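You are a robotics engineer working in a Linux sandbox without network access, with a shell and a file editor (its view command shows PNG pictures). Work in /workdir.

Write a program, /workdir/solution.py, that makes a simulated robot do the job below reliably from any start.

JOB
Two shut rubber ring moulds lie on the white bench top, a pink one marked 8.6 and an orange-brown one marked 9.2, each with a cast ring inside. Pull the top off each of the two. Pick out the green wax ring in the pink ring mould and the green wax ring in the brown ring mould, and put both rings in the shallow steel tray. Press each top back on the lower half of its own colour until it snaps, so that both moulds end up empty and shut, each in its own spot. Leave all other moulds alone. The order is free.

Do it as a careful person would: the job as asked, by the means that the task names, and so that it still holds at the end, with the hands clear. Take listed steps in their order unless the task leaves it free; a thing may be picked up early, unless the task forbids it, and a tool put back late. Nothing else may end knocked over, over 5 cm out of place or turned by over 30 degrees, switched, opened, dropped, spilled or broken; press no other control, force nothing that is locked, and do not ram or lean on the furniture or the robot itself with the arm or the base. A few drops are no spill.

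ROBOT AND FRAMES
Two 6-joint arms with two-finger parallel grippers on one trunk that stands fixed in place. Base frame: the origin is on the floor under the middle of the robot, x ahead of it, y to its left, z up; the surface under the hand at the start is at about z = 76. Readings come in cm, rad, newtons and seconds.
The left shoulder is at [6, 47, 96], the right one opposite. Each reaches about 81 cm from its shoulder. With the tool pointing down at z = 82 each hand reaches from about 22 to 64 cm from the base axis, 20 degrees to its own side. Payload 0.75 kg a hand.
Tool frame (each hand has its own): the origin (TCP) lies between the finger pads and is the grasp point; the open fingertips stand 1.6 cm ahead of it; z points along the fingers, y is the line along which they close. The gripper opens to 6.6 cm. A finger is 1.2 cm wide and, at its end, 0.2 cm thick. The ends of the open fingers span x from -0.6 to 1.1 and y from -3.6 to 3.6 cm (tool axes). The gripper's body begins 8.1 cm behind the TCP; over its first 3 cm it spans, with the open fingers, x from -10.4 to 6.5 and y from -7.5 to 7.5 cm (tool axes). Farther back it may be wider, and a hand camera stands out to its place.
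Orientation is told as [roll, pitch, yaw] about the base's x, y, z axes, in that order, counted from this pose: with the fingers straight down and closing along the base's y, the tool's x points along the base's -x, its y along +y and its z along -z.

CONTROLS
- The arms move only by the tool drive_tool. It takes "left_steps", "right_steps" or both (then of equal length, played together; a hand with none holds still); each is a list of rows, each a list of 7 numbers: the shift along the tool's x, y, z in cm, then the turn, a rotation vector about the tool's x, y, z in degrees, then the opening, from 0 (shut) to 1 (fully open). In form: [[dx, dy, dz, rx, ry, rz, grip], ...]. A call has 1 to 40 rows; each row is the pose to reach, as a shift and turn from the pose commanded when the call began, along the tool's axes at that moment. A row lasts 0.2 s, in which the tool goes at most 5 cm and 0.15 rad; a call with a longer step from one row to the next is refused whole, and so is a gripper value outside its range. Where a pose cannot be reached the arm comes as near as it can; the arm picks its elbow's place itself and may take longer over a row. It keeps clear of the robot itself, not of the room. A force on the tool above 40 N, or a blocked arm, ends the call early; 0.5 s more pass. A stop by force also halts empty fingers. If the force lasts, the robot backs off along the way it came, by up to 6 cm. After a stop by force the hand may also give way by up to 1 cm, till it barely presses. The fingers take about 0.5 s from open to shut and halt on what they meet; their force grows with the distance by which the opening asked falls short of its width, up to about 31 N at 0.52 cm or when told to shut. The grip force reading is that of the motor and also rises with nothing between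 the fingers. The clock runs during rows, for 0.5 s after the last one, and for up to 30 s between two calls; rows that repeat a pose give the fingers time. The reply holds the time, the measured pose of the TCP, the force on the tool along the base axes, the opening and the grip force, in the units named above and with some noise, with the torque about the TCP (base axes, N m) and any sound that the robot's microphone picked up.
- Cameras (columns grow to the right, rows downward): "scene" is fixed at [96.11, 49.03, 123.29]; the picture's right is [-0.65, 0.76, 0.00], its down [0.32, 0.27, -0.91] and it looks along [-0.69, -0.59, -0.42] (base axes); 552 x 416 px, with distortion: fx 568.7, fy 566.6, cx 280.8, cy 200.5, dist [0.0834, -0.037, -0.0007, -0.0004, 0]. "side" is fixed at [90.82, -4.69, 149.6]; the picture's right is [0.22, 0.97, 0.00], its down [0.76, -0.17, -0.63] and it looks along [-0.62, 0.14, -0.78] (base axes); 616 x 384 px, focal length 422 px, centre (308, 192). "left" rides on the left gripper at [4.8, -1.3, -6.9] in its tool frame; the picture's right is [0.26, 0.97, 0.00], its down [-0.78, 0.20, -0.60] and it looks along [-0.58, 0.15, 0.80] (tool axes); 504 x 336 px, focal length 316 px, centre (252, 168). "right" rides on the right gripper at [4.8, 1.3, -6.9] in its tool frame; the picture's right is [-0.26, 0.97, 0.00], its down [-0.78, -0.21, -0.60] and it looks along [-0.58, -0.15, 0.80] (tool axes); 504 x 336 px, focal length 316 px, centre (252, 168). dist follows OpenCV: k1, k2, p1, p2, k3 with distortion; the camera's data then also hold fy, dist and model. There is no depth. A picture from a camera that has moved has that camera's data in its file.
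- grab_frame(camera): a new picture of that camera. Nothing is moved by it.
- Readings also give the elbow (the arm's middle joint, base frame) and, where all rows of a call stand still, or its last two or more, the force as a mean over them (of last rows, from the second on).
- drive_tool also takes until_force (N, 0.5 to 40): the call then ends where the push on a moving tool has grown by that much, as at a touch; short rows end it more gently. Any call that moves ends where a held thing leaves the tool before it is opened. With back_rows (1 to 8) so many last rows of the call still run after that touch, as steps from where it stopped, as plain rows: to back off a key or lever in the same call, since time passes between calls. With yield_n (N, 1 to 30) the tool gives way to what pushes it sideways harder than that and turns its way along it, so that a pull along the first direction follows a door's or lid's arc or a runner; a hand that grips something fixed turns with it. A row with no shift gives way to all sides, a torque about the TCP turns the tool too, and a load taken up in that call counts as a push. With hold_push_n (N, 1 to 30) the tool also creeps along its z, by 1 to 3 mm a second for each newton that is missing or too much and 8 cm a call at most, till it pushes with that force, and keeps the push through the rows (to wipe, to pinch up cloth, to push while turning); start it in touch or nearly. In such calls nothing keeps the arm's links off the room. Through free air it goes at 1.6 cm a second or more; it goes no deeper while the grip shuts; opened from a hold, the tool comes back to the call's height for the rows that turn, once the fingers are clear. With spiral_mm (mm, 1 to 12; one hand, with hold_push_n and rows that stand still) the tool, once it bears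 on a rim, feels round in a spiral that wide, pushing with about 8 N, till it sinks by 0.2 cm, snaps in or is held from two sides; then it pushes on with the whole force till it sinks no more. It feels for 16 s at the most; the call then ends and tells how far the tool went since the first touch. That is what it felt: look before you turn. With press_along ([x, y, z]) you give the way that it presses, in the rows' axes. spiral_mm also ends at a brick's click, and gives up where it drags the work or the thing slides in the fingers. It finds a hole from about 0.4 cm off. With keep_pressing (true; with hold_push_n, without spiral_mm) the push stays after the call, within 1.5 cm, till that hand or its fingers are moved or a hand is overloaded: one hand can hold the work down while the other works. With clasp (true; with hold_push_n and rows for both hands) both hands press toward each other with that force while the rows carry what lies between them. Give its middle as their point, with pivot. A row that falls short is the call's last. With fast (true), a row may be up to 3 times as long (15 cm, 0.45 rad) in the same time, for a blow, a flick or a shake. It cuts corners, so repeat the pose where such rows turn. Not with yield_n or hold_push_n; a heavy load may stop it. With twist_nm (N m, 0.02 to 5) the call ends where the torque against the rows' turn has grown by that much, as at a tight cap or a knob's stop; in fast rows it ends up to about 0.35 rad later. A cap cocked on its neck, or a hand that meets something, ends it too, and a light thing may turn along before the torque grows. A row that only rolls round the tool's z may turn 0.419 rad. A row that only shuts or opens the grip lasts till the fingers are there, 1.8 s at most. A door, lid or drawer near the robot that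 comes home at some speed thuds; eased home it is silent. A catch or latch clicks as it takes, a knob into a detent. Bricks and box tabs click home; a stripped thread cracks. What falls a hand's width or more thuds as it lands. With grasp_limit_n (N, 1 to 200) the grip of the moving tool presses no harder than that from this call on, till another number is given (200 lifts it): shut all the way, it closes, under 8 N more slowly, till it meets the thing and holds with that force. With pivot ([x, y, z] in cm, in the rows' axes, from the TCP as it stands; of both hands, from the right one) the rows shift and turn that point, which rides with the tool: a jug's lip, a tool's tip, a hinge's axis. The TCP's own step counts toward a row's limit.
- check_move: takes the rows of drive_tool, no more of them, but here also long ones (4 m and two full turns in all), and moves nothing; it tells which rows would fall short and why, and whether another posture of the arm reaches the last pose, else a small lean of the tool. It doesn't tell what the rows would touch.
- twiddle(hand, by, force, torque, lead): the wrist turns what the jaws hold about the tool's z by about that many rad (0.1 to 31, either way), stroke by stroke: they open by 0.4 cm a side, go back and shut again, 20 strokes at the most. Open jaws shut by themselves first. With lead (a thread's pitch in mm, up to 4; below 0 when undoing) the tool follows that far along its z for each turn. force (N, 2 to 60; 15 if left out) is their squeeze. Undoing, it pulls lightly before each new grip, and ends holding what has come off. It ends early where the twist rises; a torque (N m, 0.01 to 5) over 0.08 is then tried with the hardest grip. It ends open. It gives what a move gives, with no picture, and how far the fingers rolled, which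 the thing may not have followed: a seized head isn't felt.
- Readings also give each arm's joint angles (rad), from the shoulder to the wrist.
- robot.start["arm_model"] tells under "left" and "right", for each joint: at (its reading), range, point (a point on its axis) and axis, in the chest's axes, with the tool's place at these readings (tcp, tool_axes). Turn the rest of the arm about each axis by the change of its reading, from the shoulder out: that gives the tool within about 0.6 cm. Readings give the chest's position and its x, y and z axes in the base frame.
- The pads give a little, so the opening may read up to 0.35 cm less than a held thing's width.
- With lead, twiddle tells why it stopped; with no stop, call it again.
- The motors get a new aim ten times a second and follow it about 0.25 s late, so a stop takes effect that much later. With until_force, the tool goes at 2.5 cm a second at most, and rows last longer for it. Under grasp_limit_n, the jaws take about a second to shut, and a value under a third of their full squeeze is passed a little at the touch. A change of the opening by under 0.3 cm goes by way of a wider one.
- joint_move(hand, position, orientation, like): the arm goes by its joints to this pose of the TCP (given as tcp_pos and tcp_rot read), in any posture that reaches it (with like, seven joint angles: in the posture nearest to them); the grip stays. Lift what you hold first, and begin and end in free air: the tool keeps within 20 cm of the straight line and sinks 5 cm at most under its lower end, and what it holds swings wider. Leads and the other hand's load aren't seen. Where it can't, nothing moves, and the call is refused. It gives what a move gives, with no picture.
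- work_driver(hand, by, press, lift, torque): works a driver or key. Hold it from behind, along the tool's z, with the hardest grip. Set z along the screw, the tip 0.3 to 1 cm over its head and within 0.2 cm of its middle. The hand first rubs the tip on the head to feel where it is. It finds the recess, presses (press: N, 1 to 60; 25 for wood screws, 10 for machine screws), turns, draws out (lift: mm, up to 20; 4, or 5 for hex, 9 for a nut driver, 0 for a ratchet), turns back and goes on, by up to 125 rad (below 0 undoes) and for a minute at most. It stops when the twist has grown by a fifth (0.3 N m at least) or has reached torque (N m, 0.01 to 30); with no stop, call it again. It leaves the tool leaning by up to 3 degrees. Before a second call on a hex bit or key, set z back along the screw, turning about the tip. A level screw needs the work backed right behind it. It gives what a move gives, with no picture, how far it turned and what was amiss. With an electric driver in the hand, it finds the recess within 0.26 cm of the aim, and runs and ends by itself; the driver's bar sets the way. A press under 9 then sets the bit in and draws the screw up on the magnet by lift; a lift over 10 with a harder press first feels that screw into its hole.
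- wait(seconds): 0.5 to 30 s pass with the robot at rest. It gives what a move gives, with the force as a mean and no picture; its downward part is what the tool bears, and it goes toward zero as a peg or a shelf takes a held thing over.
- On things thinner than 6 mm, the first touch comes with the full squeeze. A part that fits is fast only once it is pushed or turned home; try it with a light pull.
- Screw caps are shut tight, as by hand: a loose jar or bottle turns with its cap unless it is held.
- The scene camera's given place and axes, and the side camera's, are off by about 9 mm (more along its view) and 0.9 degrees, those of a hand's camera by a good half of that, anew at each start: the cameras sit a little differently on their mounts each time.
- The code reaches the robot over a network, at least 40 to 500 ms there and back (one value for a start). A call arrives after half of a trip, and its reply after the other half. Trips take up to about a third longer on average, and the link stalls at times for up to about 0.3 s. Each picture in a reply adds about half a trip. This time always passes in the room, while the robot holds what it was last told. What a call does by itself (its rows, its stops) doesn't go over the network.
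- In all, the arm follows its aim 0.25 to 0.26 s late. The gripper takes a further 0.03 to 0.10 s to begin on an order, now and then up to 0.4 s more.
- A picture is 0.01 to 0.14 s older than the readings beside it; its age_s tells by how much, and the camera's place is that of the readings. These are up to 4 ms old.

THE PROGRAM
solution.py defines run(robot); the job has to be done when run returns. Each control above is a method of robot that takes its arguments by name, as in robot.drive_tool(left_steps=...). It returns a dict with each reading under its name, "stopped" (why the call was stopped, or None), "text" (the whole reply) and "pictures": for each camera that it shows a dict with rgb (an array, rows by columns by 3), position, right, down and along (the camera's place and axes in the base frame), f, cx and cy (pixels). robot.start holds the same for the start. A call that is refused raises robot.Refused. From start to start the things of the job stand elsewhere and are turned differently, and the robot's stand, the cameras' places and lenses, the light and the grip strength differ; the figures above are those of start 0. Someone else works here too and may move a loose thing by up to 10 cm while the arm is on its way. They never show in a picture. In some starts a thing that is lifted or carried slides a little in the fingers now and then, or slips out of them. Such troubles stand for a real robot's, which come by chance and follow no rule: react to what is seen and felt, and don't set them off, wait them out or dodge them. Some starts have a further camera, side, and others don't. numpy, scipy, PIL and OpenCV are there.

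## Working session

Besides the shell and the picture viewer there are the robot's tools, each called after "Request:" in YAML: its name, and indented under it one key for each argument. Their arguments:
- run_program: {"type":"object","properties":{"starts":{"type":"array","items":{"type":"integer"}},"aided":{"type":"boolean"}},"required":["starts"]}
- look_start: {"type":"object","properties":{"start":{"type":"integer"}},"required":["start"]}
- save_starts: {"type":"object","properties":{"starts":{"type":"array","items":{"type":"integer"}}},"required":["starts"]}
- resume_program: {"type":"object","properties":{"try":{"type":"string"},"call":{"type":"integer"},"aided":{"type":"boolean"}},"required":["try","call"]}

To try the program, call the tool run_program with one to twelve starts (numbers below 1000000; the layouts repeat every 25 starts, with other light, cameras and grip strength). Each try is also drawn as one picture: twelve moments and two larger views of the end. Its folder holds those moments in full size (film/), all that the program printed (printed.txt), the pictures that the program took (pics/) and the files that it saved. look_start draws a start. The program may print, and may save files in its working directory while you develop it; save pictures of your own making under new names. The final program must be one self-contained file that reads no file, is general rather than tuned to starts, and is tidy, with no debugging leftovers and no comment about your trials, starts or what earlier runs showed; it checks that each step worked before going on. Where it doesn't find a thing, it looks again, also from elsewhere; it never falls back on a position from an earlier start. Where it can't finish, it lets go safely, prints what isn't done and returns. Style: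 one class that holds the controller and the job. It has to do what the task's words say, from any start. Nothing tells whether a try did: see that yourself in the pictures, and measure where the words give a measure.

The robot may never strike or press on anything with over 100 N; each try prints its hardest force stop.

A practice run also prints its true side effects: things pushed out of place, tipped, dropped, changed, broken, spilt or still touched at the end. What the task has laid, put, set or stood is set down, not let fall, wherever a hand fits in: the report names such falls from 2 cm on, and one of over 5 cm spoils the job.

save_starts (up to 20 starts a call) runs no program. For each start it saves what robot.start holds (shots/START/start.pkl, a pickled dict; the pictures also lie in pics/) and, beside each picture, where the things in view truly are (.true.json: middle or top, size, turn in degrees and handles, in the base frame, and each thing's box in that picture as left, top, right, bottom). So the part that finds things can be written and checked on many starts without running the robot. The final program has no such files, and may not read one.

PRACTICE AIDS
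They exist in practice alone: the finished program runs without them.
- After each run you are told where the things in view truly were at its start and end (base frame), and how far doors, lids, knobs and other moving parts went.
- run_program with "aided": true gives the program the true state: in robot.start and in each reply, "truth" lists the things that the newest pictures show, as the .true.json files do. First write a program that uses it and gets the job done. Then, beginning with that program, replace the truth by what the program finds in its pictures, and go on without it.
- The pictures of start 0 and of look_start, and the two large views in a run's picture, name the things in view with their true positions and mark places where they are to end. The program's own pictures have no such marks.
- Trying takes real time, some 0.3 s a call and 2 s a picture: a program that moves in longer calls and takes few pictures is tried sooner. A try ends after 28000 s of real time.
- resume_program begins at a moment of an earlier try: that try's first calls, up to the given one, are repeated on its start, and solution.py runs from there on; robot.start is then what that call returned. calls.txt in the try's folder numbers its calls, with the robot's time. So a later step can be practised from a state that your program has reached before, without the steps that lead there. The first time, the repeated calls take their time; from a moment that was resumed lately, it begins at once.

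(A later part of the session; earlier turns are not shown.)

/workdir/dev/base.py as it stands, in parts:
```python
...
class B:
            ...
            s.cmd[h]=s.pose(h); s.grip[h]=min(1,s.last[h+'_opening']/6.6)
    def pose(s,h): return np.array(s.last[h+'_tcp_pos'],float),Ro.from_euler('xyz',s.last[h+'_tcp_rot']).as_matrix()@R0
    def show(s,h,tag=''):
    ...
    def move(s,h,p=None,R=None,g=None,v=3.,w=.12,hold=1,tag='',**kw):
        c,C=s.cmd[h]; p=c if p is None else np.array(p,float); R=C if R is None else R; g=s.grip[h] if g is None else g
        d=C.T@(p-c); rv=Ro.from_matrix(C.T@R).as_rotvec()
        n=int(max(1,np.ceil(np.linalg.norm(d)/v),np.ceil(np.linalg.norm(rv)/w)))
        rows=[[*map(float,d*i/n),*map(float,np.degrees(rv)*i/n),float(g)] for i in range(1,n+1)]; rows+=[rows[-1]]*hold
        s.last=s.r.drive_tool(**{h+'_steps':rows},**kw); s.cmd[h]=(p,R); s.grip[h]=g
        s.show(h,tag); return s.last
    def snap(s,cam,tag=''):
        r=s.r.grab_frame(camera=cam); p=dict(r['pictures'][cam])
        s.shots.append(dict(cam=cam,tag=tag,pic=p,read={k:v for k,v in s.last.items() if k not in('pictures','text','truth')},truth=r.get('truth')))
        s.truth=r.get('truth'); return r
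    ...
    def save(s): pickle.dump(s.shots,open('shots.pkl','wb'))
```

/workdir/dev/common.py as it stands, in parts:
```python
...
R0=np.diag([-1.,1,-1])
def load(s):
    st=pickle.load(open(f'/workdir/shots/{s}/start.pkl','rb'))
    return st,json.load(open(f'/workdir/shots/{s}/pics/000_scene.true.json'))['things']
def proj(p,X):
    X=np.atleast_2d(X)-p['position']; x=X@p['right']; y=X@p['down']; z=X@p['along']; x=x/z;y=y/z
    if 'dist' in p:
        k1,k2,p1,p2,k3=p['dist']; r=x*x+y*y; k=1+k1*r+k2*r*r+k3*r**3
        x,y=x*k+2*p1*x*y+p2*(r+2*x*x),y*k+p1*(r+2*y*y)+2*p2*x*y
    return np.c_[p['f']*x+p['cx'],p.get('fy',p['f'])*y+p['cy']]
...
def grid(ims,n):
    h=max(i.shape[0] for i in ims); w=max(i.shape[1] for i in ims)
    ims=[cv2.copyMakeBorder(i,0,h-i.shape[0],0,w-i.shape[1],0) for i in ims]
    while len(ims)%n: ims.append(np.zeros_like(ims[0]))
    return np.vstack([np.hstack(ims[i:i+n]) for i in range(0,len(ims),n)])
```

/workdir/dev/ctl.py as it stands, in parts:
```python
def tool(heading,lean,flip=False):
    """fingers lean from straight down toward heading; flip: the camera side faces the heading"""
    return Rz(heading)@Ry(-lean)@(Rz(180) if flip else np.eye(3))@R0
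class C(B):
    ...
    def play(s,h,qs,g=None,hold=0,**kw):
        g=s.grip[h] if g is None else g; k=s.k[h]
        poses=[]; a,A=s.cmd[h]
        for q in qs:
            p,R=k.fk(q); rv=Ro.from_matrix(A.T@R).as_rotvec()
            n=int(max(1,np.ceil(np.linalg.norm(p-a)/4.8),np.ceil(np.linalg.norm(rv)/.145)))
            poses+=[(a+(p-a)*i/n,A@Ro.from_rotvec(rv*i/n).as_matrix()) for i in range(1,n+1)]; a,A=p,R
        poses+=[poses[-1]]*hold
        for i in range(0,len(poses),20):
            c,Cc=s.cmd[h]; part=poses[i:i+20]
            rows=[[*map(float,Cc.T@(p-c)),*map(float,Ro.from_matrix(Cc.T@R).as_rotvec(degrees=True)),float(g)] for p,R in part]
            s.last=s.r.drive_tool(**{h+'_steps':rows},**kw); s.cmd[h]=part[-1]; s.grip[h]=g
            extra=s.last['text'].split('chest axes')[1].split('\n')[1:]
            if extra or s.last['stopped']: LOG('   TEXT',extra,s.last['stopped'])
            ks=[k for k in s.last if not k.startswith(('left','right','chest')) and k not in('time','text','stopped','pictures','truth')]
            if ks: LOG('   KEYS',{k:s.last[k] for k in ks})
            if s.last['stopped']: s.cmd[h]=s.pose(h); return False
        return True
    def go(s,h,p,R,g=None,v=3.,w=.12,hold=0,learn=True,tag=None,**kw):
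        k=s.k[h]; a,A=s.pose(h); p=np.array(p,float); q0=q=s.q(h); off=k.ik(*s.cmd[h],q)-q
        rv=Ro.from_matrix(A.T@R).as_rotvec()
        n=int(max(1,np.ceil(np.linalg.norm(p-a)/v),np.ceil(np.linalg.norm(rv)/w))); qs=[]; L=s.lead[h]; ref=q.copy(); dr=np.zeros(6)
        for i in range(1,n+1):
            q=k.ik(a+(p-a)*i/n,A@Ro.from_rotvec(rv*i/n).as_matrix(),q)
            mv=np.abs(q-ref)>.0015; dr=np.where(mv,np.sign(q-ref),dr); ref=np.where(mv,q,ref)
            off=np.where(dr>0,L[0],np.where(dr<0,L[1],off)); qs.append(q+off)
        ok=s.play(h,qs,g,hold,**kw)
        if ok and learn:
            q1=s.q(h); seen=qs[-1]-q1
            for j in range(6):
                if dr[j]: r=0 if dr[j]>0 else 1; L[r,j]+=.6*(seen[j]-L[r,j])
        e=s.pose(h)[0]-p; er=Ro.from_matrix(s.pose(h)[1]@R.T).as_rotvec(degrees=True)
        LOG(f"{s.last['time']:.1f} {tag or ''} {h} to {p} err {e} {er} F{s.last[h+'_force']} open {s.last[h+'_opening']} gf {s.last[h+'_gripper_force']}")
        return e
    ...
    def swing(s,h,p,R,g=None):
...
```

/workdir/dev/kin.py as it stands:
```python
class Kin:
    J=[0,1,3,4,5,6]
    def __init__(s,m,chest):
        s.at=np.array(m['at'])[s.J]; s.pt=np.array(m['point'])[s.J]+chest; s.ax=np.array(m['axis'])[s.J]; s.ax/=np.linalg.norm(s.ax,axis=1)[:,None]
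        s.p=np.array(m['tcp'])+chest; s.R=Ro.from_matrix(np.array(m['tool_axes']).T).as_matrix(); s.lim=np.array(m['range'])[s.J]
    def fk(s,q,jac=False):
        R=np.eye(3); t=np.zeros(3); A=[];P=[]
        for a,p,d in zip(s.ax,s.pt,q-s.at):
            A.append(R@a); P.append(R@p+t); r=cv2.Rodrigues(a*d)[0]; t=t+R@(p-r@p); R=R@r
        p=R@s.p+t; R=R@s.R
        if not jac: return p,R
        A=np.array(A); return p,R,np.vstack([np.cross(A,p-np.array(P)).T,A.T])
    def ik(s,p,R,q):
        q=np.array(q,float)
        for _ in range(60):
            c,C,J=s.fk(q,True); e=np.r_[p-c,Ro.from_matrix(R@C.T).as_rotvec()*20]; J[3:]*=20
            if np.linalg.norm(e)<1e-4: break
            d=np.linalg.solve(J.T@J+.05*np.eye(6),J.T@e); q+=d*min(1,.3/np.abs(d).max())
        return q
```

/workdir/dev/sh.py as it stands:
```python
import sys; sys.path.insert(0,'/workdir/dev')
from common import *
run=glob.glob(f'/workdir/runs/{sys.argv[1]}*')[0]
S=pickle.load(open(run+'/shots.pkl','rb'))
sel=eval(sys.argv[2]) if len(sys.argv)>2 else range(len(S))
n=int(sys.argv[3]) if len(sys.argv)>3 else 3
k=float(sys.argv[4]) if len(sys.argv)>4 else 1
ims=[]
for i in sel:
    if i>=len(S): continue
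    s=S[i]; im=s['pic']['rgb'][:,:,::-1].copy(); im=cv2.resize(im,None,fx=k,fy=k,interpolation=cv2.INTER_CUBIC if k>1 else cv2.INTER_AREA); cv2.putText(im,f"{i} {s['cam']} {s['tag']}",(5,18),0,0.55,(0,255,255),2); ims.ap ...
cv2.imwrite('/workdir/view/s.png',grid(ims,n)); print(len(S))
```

View /workdir/view/z.png

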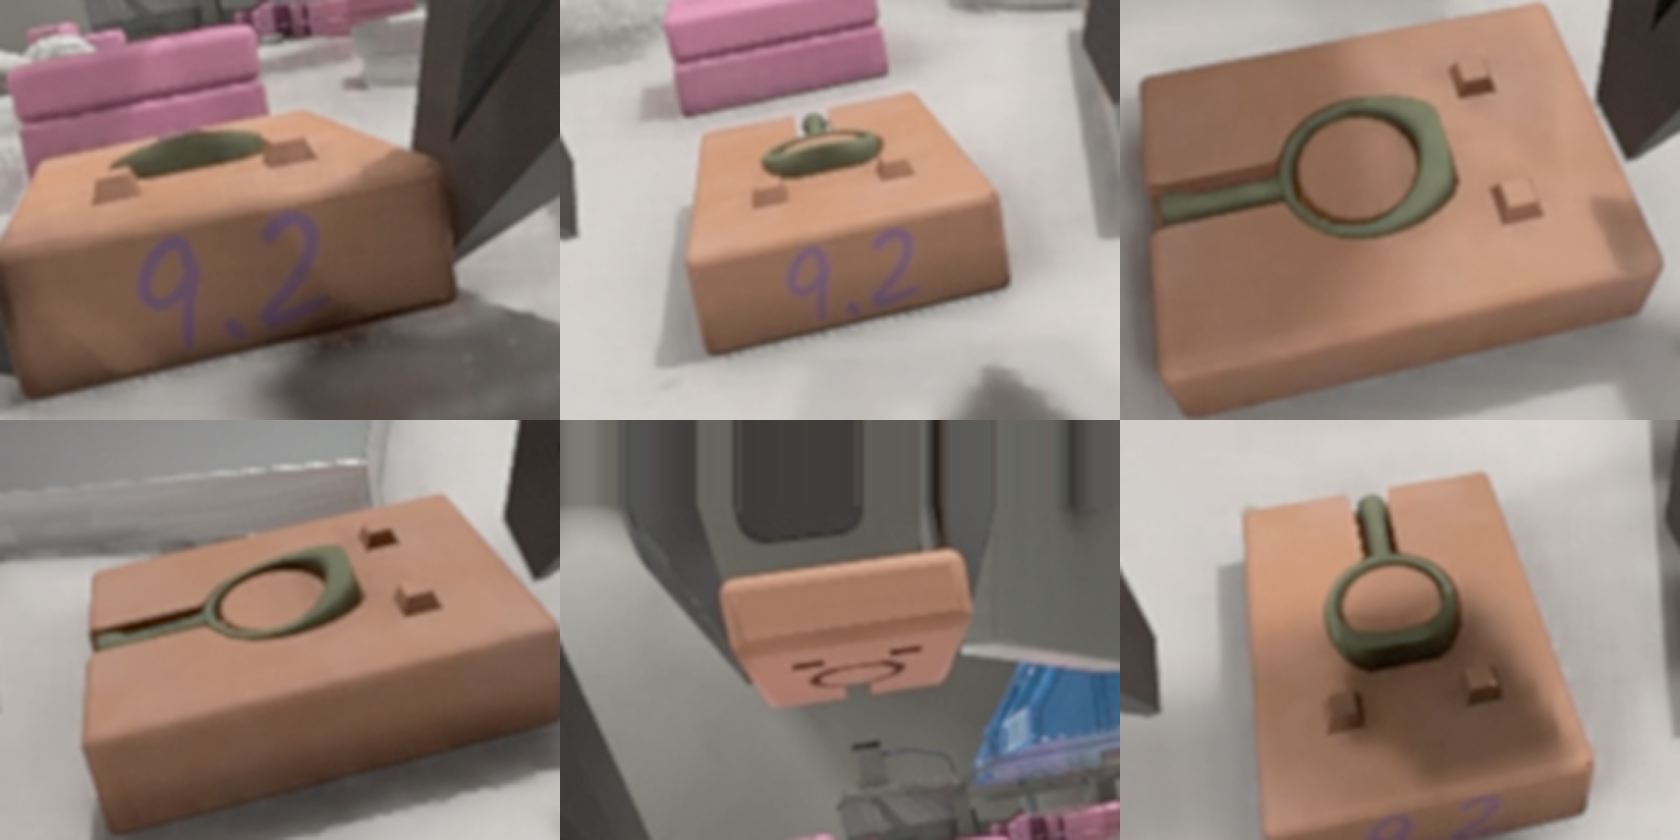

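```bash
cd /workdir/dev; cat > z.py <<'E'
from common import *
S=pickle.load(open('../runs/003_start0/shots.pkl','rb'))
T=pickle.load(open('../runs/007_start7/shots.pkl','rb'))
ims=[]
for s,c in((S[0],(125,85)),(S[0],(392,150)),(S[2],(220,105)),(S[2],(315,125)),(S[3],(272,115)),(T[20],(160,145)),(T[20],(370,105)),(T[16],(265,255))):
    im=cv2.getRectSubPix(s['pic']['rgb'][:,:,::-1].copy(),(80,80) if s['cam']!='scene' else (160,160),c)
    im=(255*(im/255.)**.5).astype(np.uint8)
    ims.append(cv2.resize(im,(360,360),interpolation=cv2.INTER_CUBIC))
cv2.imwrite('../view/z.png',grid(ims,4))
E
python3 z.py
```

```text
(no output)
```

View /workdir/view/z.png

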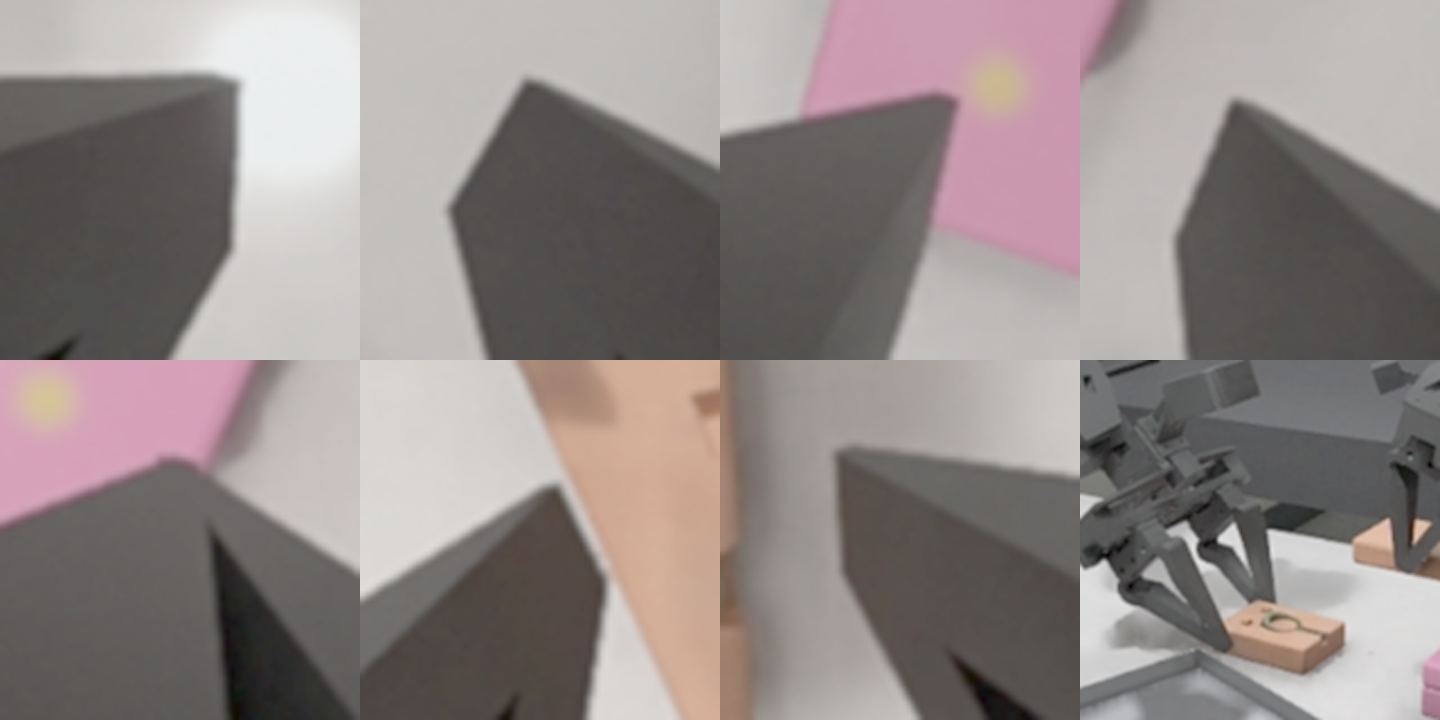

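```bash
cd /workdir/dev; cat > fing.py <<'E'
from common import *
from scipy.optimize import least_squares
from scipy.ndimage import map_coordinates, gaussian_filter1d
def mount(pic,rd,h):
    R=Ro.from_euler('xyz',rd[h+'_tcp_rot']).as_matrix()@R0
    return R.T@(pic['position']-rd[h+'_tcp_pos']), R.T@np.c_[pic['right'],pic['down'],pic['along']]
NOM={}
for h in('left','right'):
    M=[mount(load(s)[0]['pictures'][h],load(s)[0],h) for s in range(25)]
    NOM[h]=(np.median([m[0] for m in M],0),Ro.from_matrix([m[1] for m in M]).mean().as_matrix())
def pts(m,w):
    xa,xb,t,sx,sy,sb,dw=m; P=[];D=[];I=[]
    for s in(-1,1):
        y=w/2+dw
        for a,d,ts in(([xa,s*(y+t),1.6],[sx,s*sy,-1],np.linspace(.2,2.6,14)),([xa,s*y,1.6],[xb-xa,0,0],np.linspace(.15,.85,10)),([xb,s*y,1.6],[-sb,0,-1],np.linspace(.2,3,14))):
            for u in ts: P.append(np.array(a)+u*np.array(d)); D.append(d); I.append([0,s*(y+.1),.3])
    return np.array(P),np.array(D,float),np.array(I)
def pr(pic,h,x,P):
    c,C=NOM[h]; X=(P-c-x[:3])@(C@Ro.from_rotvec(x[3:6]).as_matrix()); return X[:,:2]/X[:,2:]*pic['f']+[pic['cx']-.5,pic['cy']-.5]
def geom(pic,h,x,m,w):
    P,D,I=pts(m,w); u=pr(pic,h,x,P); t=pr(pic,h,x,P+.01*D)-u; n=t[:,::-1]*[1,-1]; n/=np.linalg.norm(n,axis=1)[:,None]
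    n*=np.sign(((u-pr(pic,h,x,I))*n).sum(1))[:,None]; return u,n
def samp(g,u): return map_coordinates(g,[u[...,1],u[...,0]],order=1,mode='nearest')
def measure(pic,h,w,m):
    g=pic['rgb'].max(2).astype(float); lg=np.clip(g,30,110)
    P,D,I=pts(m,w); u,n=geom(pic,h,np.zeros(6),m,w); c,C=NOM[h]
    G=np.stack(np.meshgrid(*[np.arange(-1.2,1.21,.12)]*2,np.arange(-1.8,1.81,.3)),-1).reshape(-1,3)
    X=((P-c)@C)[None]-G[:,None]; U=X[...,:2]/X[...,2:]*pic['f']+[pic['cx'],pic['cy']]
    sc=(samp(lg,U+5*n)-samp(lg,U-5*n)).mean(1); x=np.r_[C@G[sc.argmax()],0,0,0]
    for r in(8,4,3):
        u,n=geom(pic,h,x,m,w); s=np.arange(-r,r+.01,.25); pf=samp(g,u[:,None]+s[None,:,None]*n[:,None])
        d=gaussian_filter1d(pf,3,axis=1,order=1)*4; i=d.argmax(1); e=u+s[i][:,None]*n; ok=(d.max(1)>12)&(i>0)&(i<len(s)-1)
        f=lambda x:np.r_[((pr(pic,h,x,P)-e)*n).sum(1)[ok]/.4,x[3:]/.01,x[:3]/.7]
        res=least_squares(f,x,loss='soft_l1'); x=res.x
    return x,e,n,ok,np.sqrt(np.median(res.fun[:-6]**2))*.4
if __name__=='__main__':
  print(NOM)
  data=[]
  for s in range(25):
    st,_=load(s)
    for h in NOM: data.append(((s,h),st['pictures'][h],h,st[h+'_opening']))
  S=pickle.load(open('../runs/003_start0/shots.pkl','rb'))
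  for i in(0,1,2): data.append(((0,'left'),S[i]['pic'],'left',S[i]['read']['left_opening']))
  m=np.array([.6,-.6,.2,.15,.4,.15,0])
  for it in range(4):
    M=[measure(p,h,w,m) for k,p,h,w in data]; keys=sorted({d[0] for d in data})
    x0=np.r_[m,np.concatenate([M[[d[0] for d in data].index(k)][0] for k in keys])]
    def f(z):
        o=[]
        for (k,p,h,w),(x,e,n,ok,_) in zip(data,M):
            i=7+6*keys.index(k); o.append(((pr(p,h,z[i:i+6],pts(z[:7],w)[0])-e)*n).sum(1)[ok]/.4)
        return np.r_[np.concatenate(o),(z[7:].reshape(-1,6)/[.4,.4,.4,.006,.006,.006]).ravel()]
    rows=[]
    for (k,p,h,w),mm in zip(data,M):
        r=np.zeros((mm[3].sum(),len(x0)),bool); r[:,:7]=1; i=7+6*keys.index(k); r[:,i:i+6]=1; rows.append(r)
    sp=np.vstack(rows+[np.eye(len(x0),dtype=bool)[7:]])
    r=least_squares(f,x0,loss='soft_l1',jac_sparsity=sp,x_scale='jac',max_nfev=40); m=r.x[:7]; X=r.x[7:].reshape(-1,6)*[1,1,1,57,57,57]
    print(np.round(m,3).tolist(),np.median(np.abs(r.fun))*.4,X.mean(0),X.std(0))
  print(np.array([mm[4] for mm in M]),[int(mm[3].sum()) for mm in M]); print([M[i][0] for i in(0,-3,-2,-1)])
E
time python3 fing.py
```

```text
{'left': (array([ 4.76, -1.23, -6.94]), array([[ 0.26, -0.78, -0.58],
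       [ 0.97,  0.21,  0.15],
       [ 0.  , -0.6 ,  0.8 ]])), 'right': (array([ 4.75,  1.26, -6.98]), array([[-0.26, -0.78, -0.58],
       [ 0.97, -0.21, -0.15],
       [ 0.  , -0.6 ,  0.8 ]]))}
[0.656, -0.41, 0.092, 0.258, 0.265, 0.155, 0.05] 0.14917671284719763 [-0.03 -0.01 -0.2   0.29  0.    0.08] [0.4  0.35 0.64 0.53 1.81 0.61]
[0.651, -0.379, 0.101, 0.256, 0.274, 0.166, 0.06] 0.13703682761512295 [-0.02 -0.01 -0.23  0.27 -0.03  0.1 ] [0.39 0.36 0.65 0.61 1.85 0.66]
[0.656, -0.371, 0.108, 0.257, 0.27, 0.165, 0.054] 0.10267015685297781 [-0.01 -0.01 -0.21  0.24  0.02  0.08] [0.4  0.36 0.65 0.54 1.88 0.63]
[0.658, -0.369, 0.107, 0.257, 0.271, 0.165, 0.054] 0.09189868979153536 [-0.01 -0.01 -0.21  0.23  0.01  0.08] [0.4  0.36 0.65 0.55 1.88 0.63]
[0.04 0.23 0.15 0.06 0.24 0.04 0.02 0.03 0.22 0.02 0.05 0.03 0.03 0.23 0.2  0.22 0.18 0.04 0.06 0.02 0.03 0.01 0.24 0.18 0.05 0.21 0.21 0.04 0.02 0.04 0.03 0.03 0.04
 0.01 0.02 0.25 0.04 0.14 0.03 0.02 0.21 0.02 0.2  0.19 0.04 0.04 0.22 0.24 0.03 0.05 0.22 0.31 0.21] [70, 70, 76, 73, 63, 74, 73, 73, 75, 71, 69, 72, 76, 72, 76, 74, 76, 74, 76, 75, 76, 76, 76, 75, 76, 74, 66, 73, 76, 76, 76, 68, 76, 76, 76, 76, 75, 64, 76, 75, 72, 74, 76, 75, 76, 74, 75, 76, 76, 74, 76, 76, 66]
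[array([-0.85,  0.14,  0.9 , -0.  , -0.03, -0.01]), array([-0.83,  0.16,  0.9 , -0.01, -0.03, -0.02]), array([-0.89,  0.26,  0.79,  0.01, -0.04, -0.02]), array([-0.87,  0.23,  0.53,  0.02, -0.04, -0.02])]
real	0m41.326s
user	0m39.846s
sys	0m1.398s
```

```bash
cd /workdir; cat dev/base.py dev/kin.py dev/ctl.py > solution.py; cat >> solution.py <<'E'
def run(robot):
    b=C(robot)
    M=sorted([np.array(t['centre']) for t in b.truth if t['name']=='ring mould' and t['centre'][0]<50],key=lambda c:c[1]); br,pk=[m*[1,1,0] for m in M]
    try:
        b.swing('right',[35,-25,92],tool(40,0)); b.swing('left',[35,27,92],tool(-20,0))
        for h in('left','right'):
            for g in(.25,.45,.7,1):
                b.move(h,g=g,hold=1); b.snap(h,'fing')
        for R,d in((tool(0,0),(-4,0,92)),(tool(0,0),(-3,0,86)),(tool(0,0),(-2,0,82.5)),(tool(40,0),(-2,-2,84)),(tool(0,-15),(-2,0,84))):
            b.go('left',pk+d,R,hold=1); b.snap('left','pink')
        b.swing('left',br+[0,8,92],tool(-90,25,True))
        for R,d in((tool(-90,25,True),(0,2,87)),(tool(-90,28,True),(0,1,83))):
            b.go('left',br+d,R,hold=1); b.snap('left','brown')
        b.go('left',br+[0,25,95],tool(-90,25,True))
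        b.swing('right',br+[0,-8,92],tool(90,10))
        for R,d in((tool(90,10),(0,-8,91)),(tool(90,10),(0,-4,85)),(tool(90,10),(0,-2.5,82.5)),(tool(90,45),(0,-10,85)),(tool(90,45),(0,-7,81))):
            b.go('right',br+d,R,hold=1); b.snap('right','brown')
        b.go('right',br+[-3,-5,90],tool(60,45))
        for R,d in((tool(35,45),(-8,-6,85)),):
            b.go('right',pk+d,R,hold=1); b.snap('right','pink')
    finally: b.save()
E
```

```text
(no output)
```

Request:
run_program:
  starts: [0,9,13]
  aided: true

```text
start 0: the program ran to its end; ended at 46 s after 48 calls; force stops 0; side effects: none; picture: runs/008_start0/film.png
truly, at the start (base frame, cm): ring mould middle [40.0, 14.0, 77.0], turned -90.0 degrees; steel ring tray top [56.7, -0.2, 76.3], turned 174.0 degrees; ring mould middle [40.0, 0.0, 77.0], turned 0.0 degrees; mould top middle [40.0, 0.0, 78.5], turned 0.0 degrees; mould top middle [40.0, 14.0, 78.5], turned -90.0 degrees; bench scale tare button middle [53.4, -22.5, 77.9], slid to -0.0 (shut 0.0, open 0.2); talc tin lid middle [54.5, 20.0, 77.8], turned -90.0 degrees; steel ring tray middle [56.7, -0.2, 76.8], turned 174.0 degrees; talc tin middle [54.5, 20.0, 77.1], turned -90.0 degrees; bench scale middle [62.0, -17.0, 76.9], turned -90.0 degrees; rubber stamp middle [54.0, -34.0, 79.6], turned -84.0 degrees; wax offcut middle [65.2, 9.7, 76.4], turned -50.0 degrees; wax offcut middle [68.1, 22.9, 76.7], turned -80.0 degrees
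truly, at the end (base frame, cm): ring mould middle [40.0, 14.0, 77.0], turned -90.0 degrees; steel ring tray top [56.7, -0.2, 76.3], turned 174.0 degrees; ring mould middle [40.0, 0.0, 77.0], turned 0.0 degrees; mould top middle [40.0, 0.0, 78.5], turned 0.0 degrees; mould top middle [40.0, 14.0, 78.5], turned -90.0 degrees; talc tin lid middle [54.5, 20.0, 77.8], turned -90.0 degrees; talc tin middle [54.5, 20.0, 77.1], turned -90.0 degrees; steel ring tray middle [56.7, -0.2, 76.8], turned 174.0 degrees; wax offcut middle [68.1, 22.9, 76.7], turned -80.0 degrees; wax offcut middle [65.2, 9.7, 76.4], turned -50.0 degrees; scrap wax tub middle [70.0, 21.0, 78.7], turned -95.0 degrees; wax offcut middle [70.2, 18.9, 76.7], turned -120.0 degrees; bench scale tare button middle [53.4, -22.5, 77.9], slid to -0.0 (shut 0.0, open 0.2); wax offcut middle [72.3, 23.3, 76.7], turned 80.0 degrees; bench scale middle [62.0, -17.0, 76.9], turned -90.0 degrees; ring size mandrel middle [72.0, 2.0, 83.7], turned -90.0 degrees
truly, parts that move: bench scale tare button slides from 0 (shut) to 2 (open) mm: -0 at the start, -0 to -0 on the way, -0 at the end

start 9: the program ran to its end; ended at 51 s after 48 calls; force stops 0; side effects: none; picture: runs/008_start9/film.png
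truly, at the start (base frame, cm): ring mould middle [40.0, 9.0, 77.0], turned -90.0 degrees; steel ring tray top [53.2, 0.5, 76.3], turned -5.0 degrees; ring mould middle [40.0, -5.0, 77.0], turned 0.0 degrees; power switch middle [49.5, 42.2, 96.4], turned to 90.0 degrees (shut 0.0, open 90.0); mould top middle [40.0, 9.0, 78.5], turned -90.0 degrees; mould top middle [40.0, -5.0, 78.5], turned 0.0 degrees; talc tin lid middle [54.5, 15.0, 77.8], turned -90.0 degrees; zero key middle [54.3, 46.3, 96.3], slid to -0.0 (shut 0.0, open 0.2); talc tin middle [54.5, 15.0, 77.1], turned -90.0 degrees; steel ring tray middle [53.2, 0.5, 76.8], turned -5.0 degrees; third program key middle [57.8, 51.1, 93.6], slid to -0.0 (shut 0.0, open 0.2); wax offcut middle [68.1, 17.9, 76.7], turned -80.0 degrees; scrap wax tub middle [70.0, 16.0, 78.7], turned -95.0 degrees; bench scale tare button middle [53.4, -27.5, 77.9], slid to -0.0 (shut 0.0, open 0.2); wax offcut middle [65.2, 4.7, 76.4], turned -50.0 degrees; wax offcut middle [70.2, 13.9, 76.7], turned -120.0 degrees
truly, at the end (base frame, cm): ring mould middle [40.0, 9.0, 77.0], turned -90.0 degrees; steel ring tray top [53.2, 0.5, 76.3], turned -5.0 degrees; ring mould middle [40.0, -5.0, 77.0], turned 0.0 degrees; mould top middle [40.0, -5.0, 78.5], turned 0.0 degrees; mould top middle [40.0, 9.0, 78.5], turned -90.0 degrees; talc tin lid middle [54.5, 15.0, 77.8], turned -90.0 degrees; steel ring tray middle [53.2, 0.5, 76.8], turned -5.0 degrees; talc tin middle [54.5, 15.0, 77.1], turned -90.0 degrees; power switch middle [49.5, 42.2, 96.4], turned to 90.0 degrees (shut 0.0, open 90.0); emergency stop middle [50.5, 41.3, 105.7], slid to 0.0 (shut 0.0, open 0.7); bench scale tare button middle [53.4, -27.5, 77.9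], slid to -0.0 (shut 0.0, open 0.2); bench scale middle [62.0, -22.0, 76.9], turned -90.0 degrees; wax offcut middle [68.1, 17.9, 76.7], turned -80.0 degrees; wax offcut middle [65.2, 4.7, 76.4], turned -50.0 degrees; scrap wax tub middle [70.0, 16.0, 78.7], turned -95.0 degrees; wax offcut middle [70.2, 13.9, 76.7], turned -120.0 degrees
truly, parts that move: power switch turns from 0 (shut) to 90 (open) degrees: 90 at the start, 90 to 90 on the way, 90 at the end; zero key slides from 0 (shut) to 2 (open) mm: -0 at the start, -0 to -0 on the way, -0 at the end; third program key slides from 0 (shut) to 2 (open) mm: -0 at the start, -0 to -0 on the way, -0 at the end; bench scale tare button slides from 0 (shut) to 2 (open) mm: -0 at the start, -0 to -0 on the way, -0 at the end; emergency stop slides from 0 (shut) to 7 (open) mm: 0 at the start, 0 to 0 on the way, 0 at the end

start 13: the program ran to its end; ended at 52 s after 48 calls; force stops 0; side effects: none; picture: runs/008_start13/film.png
truly, at the start (base frame, cm): ring mould middle [40.0, 14.0, 77.0], turned -90.0 degrees; steel ring tray top [53.2, 2.3, 76.3], turned 71.0 degrees; ring mould middle [40.0, 0.0, 77.0], turned 0.0 degrees; talc tin lid middle [54.5, 20.0, 77.8], turned -90.0 degrees; talc tin middle [54.5, 20.0, 77.1], turned -90.0 degrees; mould top middle [40.0, 14.0, 78.5], turned -90.0 degrees; mould top middle [40.0, 0.0, 78.5], turned 0.0 degrees; scrap wax tub middle [70.0, 21.0, 78.7], turned -95.0 degrees; wax offcut middle [72.3, 23.3, 76.7], turned 80.0 degrees; wax offcut middle [65.2, 9.7, 76.4], turned -50.0 degrees; steel ring tray middle [53.2, 2.3, 76.8], turned 71.0 degrees; bench scale tare button middle [53.4, -22.5, 77.9], slid to -0.0 (shut 0.0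, open 0.2); mould top middle [64.4, 63.7, 78.6], turned -79.0 degrees; ring mould middle [64.4, 63.7, 77.0], turned -79.0 degrees; talc pouch middle [32.4, 70.4, 77.8]
truly, at the end (base frame, cm): ring mould middle [40.0, 14.0, 77.0], turned -90.0 degrees; steel ring tray top [53.2, 2.3, 76.3], turned 71.0 degrees; ring mould middle [40.0, 0.0, 77.0], turned 0.0 degrees; mould top middle [40.0, 0.0, 78.5], turned 0.0 degrees; mould top middle [40.0, 14.0, 78.5], turned -90.0 degrees; steel ring tray middle [53.2, 2.3, 76.8], turned 71.0 degrees; talc tin lid middle [54.5, 20.0, 77.8], turned -90.0 degrees; talc tin middle [54.5, 20.0, 77.1], turned -90.0 degrees; wax offcut middle [65.2, 9.7, 76.4], turned -50.0 degrees; scrap wax tub middle [70.0, 21.0, 78.7], turned -95.0 degrees; bench scale tare button middle [53.4, -22.5, 77.9], slid to -0.0 (shut 0.0, open 0.2); bench scale middle [62.0, -17.0, 76.9], turned -90.0 degrees; ring size mandrel middle [72.0, 2.0, 83.7], turned -90.0 degrees
truly, parts that move: bench scale tare button slides from 0 (shut) to 2 (open) mm: -0 at the start, -0 to -0 on the way, -0 at the end; emergency stop slides from 0 (shut) to 7 (open) mm: 0 at the start, 0 to 0 on the way, 0 at the end
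```

```bash
cd /workdir/dev; python3 - <<'E'
s=open('fing.py').read()
s=s.replace("""    xa,xb,t,sx,sy,sb,dw=m; P=[];D=[];I=[]
    for s in(-1,1):
""","""    P=[];D=[];I=[]
    for s in(-1,1):
        xa,xb,t,sx,sy,sb,dw,si=m[:8]+s*m[8:]
""").replace("[-sb,0,-1]","[-sb,s*si,-1]")
s=s.replace("e=u+s[i][:,None]*n; ok","j=np.clip(i,1,len(s)-2); k=np.arange(len(i)); a,b,c_=d[k,j-1],d[k,j],d[k,j+1]; e=u+(s[i]+.125*(a-c_)/np.minimum(a-2*b+c_,-1e-6))[:,None]*n; ok")
s=s[:s.index("  for i in(0,1,2): data")]+"""  for st in(0,9,13):
    S=pickle.load(open(f'../runs/008_start{st}/shots.pkl','rb'))
    for x in S[:8]: data.append(((st,x['cam']),x['pic'],x['cam'],x['read'][x['cam']+'_opening']))
  m=np.r_[0.658, -0.369, 0.107, 0.257, 0.271, 0.165, 0.054,0,np.zeros(8)]
"""+s[s.index("  for it in range(4)"):].replace("7+6","16+6").replace("[:7]","[:16]").replace("[7:]","[16:]").replace(",:7]",",:16]").replace("np.concatenate(o),","np.concatenate(o),z[8:16]/.05,").replace("range(4)","range(3)").replace("print([M[i][0] for i in(0,-3,-2,-1)])","print(np.array([mm[0] for mm in M[-24:]])*[1,1,1,57,57,57]); print(X[0::2].mean(0),X[1::2].mean(0))").replace("jac_sparsity=sp,","jac=lambda z:approx_derivative(f,z,sparsity=sp,method='2-point').toarray(),").replace("from common import *","from common import *\nfrom scipy.optimize._numdiff import approx_derivative")
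s=s.replace("from common import *","from common import *\nfrom scipy.optimize._numdiff import approx_derivative",1)
open('fing.py','w').write(s)
E
time python3 fing.py; python3 sh.py 008_start13 "range(2,21)" 5 .7
```

```text
{'left': (array([ 4.76, -1.23, -6.94]), array([[ 0.26, -0.78, -0.58],
       [ 0.97,  0.21,  0.15],
       [ 0.  , -0.6 ,  0.8 ]])), 'right': (array([ 4.75,  1.26, -6.98]), array([[-0.26, -0.78, -0.58],
       [ 0.97, -0.21, -0.15],
       [ 0.  , -0.6 ,  0.8 ]]))}
[0.767, -0.221, 0.171, 0.213, 0.409, 0.316, -0.004, 0.077, 0.012, 0.006, -0.019, -0.001, 0.004, 0.004, -0.127, 0.001] 0.10765413879165597 [ 0.01 -0.16 -0.01 -0.04  0.13  0.02] [0.43 0.3  0.63 0.42 0.52 0.37]
[0.803, -0.182, 0.182, 0.201, 0.432, 0.359, -0.002, 0.098, 0.006, -0.0, -0.009, -0.001, 0.003, -0.0, -0.217, 0.001] 0.10371860181969542 [ 0.   -0.22 -0.01  0.08 -0.05  0.05] [0.43 0.36 0.63 0.38 0.58 0.33]
[0.762, -0.223, 0.182, 0.205, 0.437, 0.355, -0.001, 0.098, 0.006, 0.0, -0.009, -0.002, 0.004, 0.002, -0.186, 0.001] 0.10102957447916967 [ 0.01 -0.21  0.01 -0.18  0.07  0.05] [0.44 0.35 0.63 0.34 0.32 0.33]
[0.06 0.06 0.06 0.06 0.1  0.06 0.06 0.09 0.13 0.07 0.1  0.06 0.07 0.11 0.07 0.07 0.1  0.11 0.07 0.11 0.09 0.06 0.08 0.06 0.09 0.09 0.12 0.09 0.08 0.06 0.09 0.05 0.08
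 0.09 0.1  0.08 0.08 0.11 0.07 0.06 0.07 0.06 0.07 0.08 0.07 0.06 0.07 0.09 0.06 0.08 0.09 0.11 0.07 0.1  0.1  0.07 0.06 0.07 0.06 0.08 0.1  0.07 0.11 0.11 0.06 0.09
 0.09 0.08 0.06 0.12 0.07 0.08 0.07 0.07] [68, 70, 76, 70, 64, 74, 73, 73, 75, 71, 67, 71, 76, 72, 75, 74, 76, 72, 76, 75, 76, 76, 76, 75, 76, 74, 68, 73, 76, 76, 76, 69, 76, 75, 76, 76, 76, 64, 75, 73, 72, 73, 76, 73, 76, 73, 76, 75, 75, 74, 62, 75, 73, 71, 50, 73, 73, 69, 52, 76, 76, 76, 74, 74, 73, 68, 63, 76, 75, 72, 48, 74, 70, 73]
[[-0.93 -0.4   1.03  0.45  0.64 -0.28]
 [-0.94 -0.37  1.07  0.47  0.45 -0.23]
 [-0.9  -0.38  1.01  0.35  0.41 -0.24]
 [-0.9  -0.36  1.05  0.26  0.3  -0.23]
 [ 0.15  0.27 -0.74  0.02 -0.11  0.04]
 [ 0.2   0.24 -0.81  0.    0.16  0.05]
 [ 0.21  0.25 -0.82 -0.08  0.12  0.07]
 [ 0.21  0.26 -0.83 -0.09  0.06  0.05]
 [ 0.47 -0.94 -0.91  0.59 -0.23 -0.25]
 [ 0.46 -0.9  -0.89  0.63 -0.39 -0.4 ]
 [ 0.46 -0.98 -0.86  0.39  0.02 -0.49]
 [ 0.47 -1.   -0.89  0.39  0.09 -0.52]
 [-0.8  -0.65  0.22  0.12 -0.47  0.27]
 [-0.71 -0.64 -0.    0.08 -0.4   0.26]
 [-0.75 -0.65  0.09  0.11 -0.4   0.21]
 [-0.74 -0.62  0.1   0.01 -0.53  0.18]
 [ 0.04 -0.38  0.46  0.47 -0.03 -0.2 ]
 [ 0.06 -0.4   0.42  0.45  0.08 -0.22]
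 [ 0.03 -0.37  0.52  0.33 -0.05 -0.16]
 [ 0.08 -0.39  0.49  0.15 -0.05 -0.17]
 [ 0.6   0.08  0.1   0.53  0.13 -0.51]
 [ 0.6   0.09  0.11  0.47  0.1  -0.44]
 [ 0.57  0.07  0.2   0.36  0.14 -0.41]
 [ 0.57  0.12  0.17  0.34 -0.11 -0.43]]
[ 0.05 -0.31 -0.08 -0.1   0.22 -0.05] [-0.03 -0.12  0.1  -0.26 -0.08  0.15]
21
real	0m43.494s
user	0m55.191s
sys	0m0.796s
```

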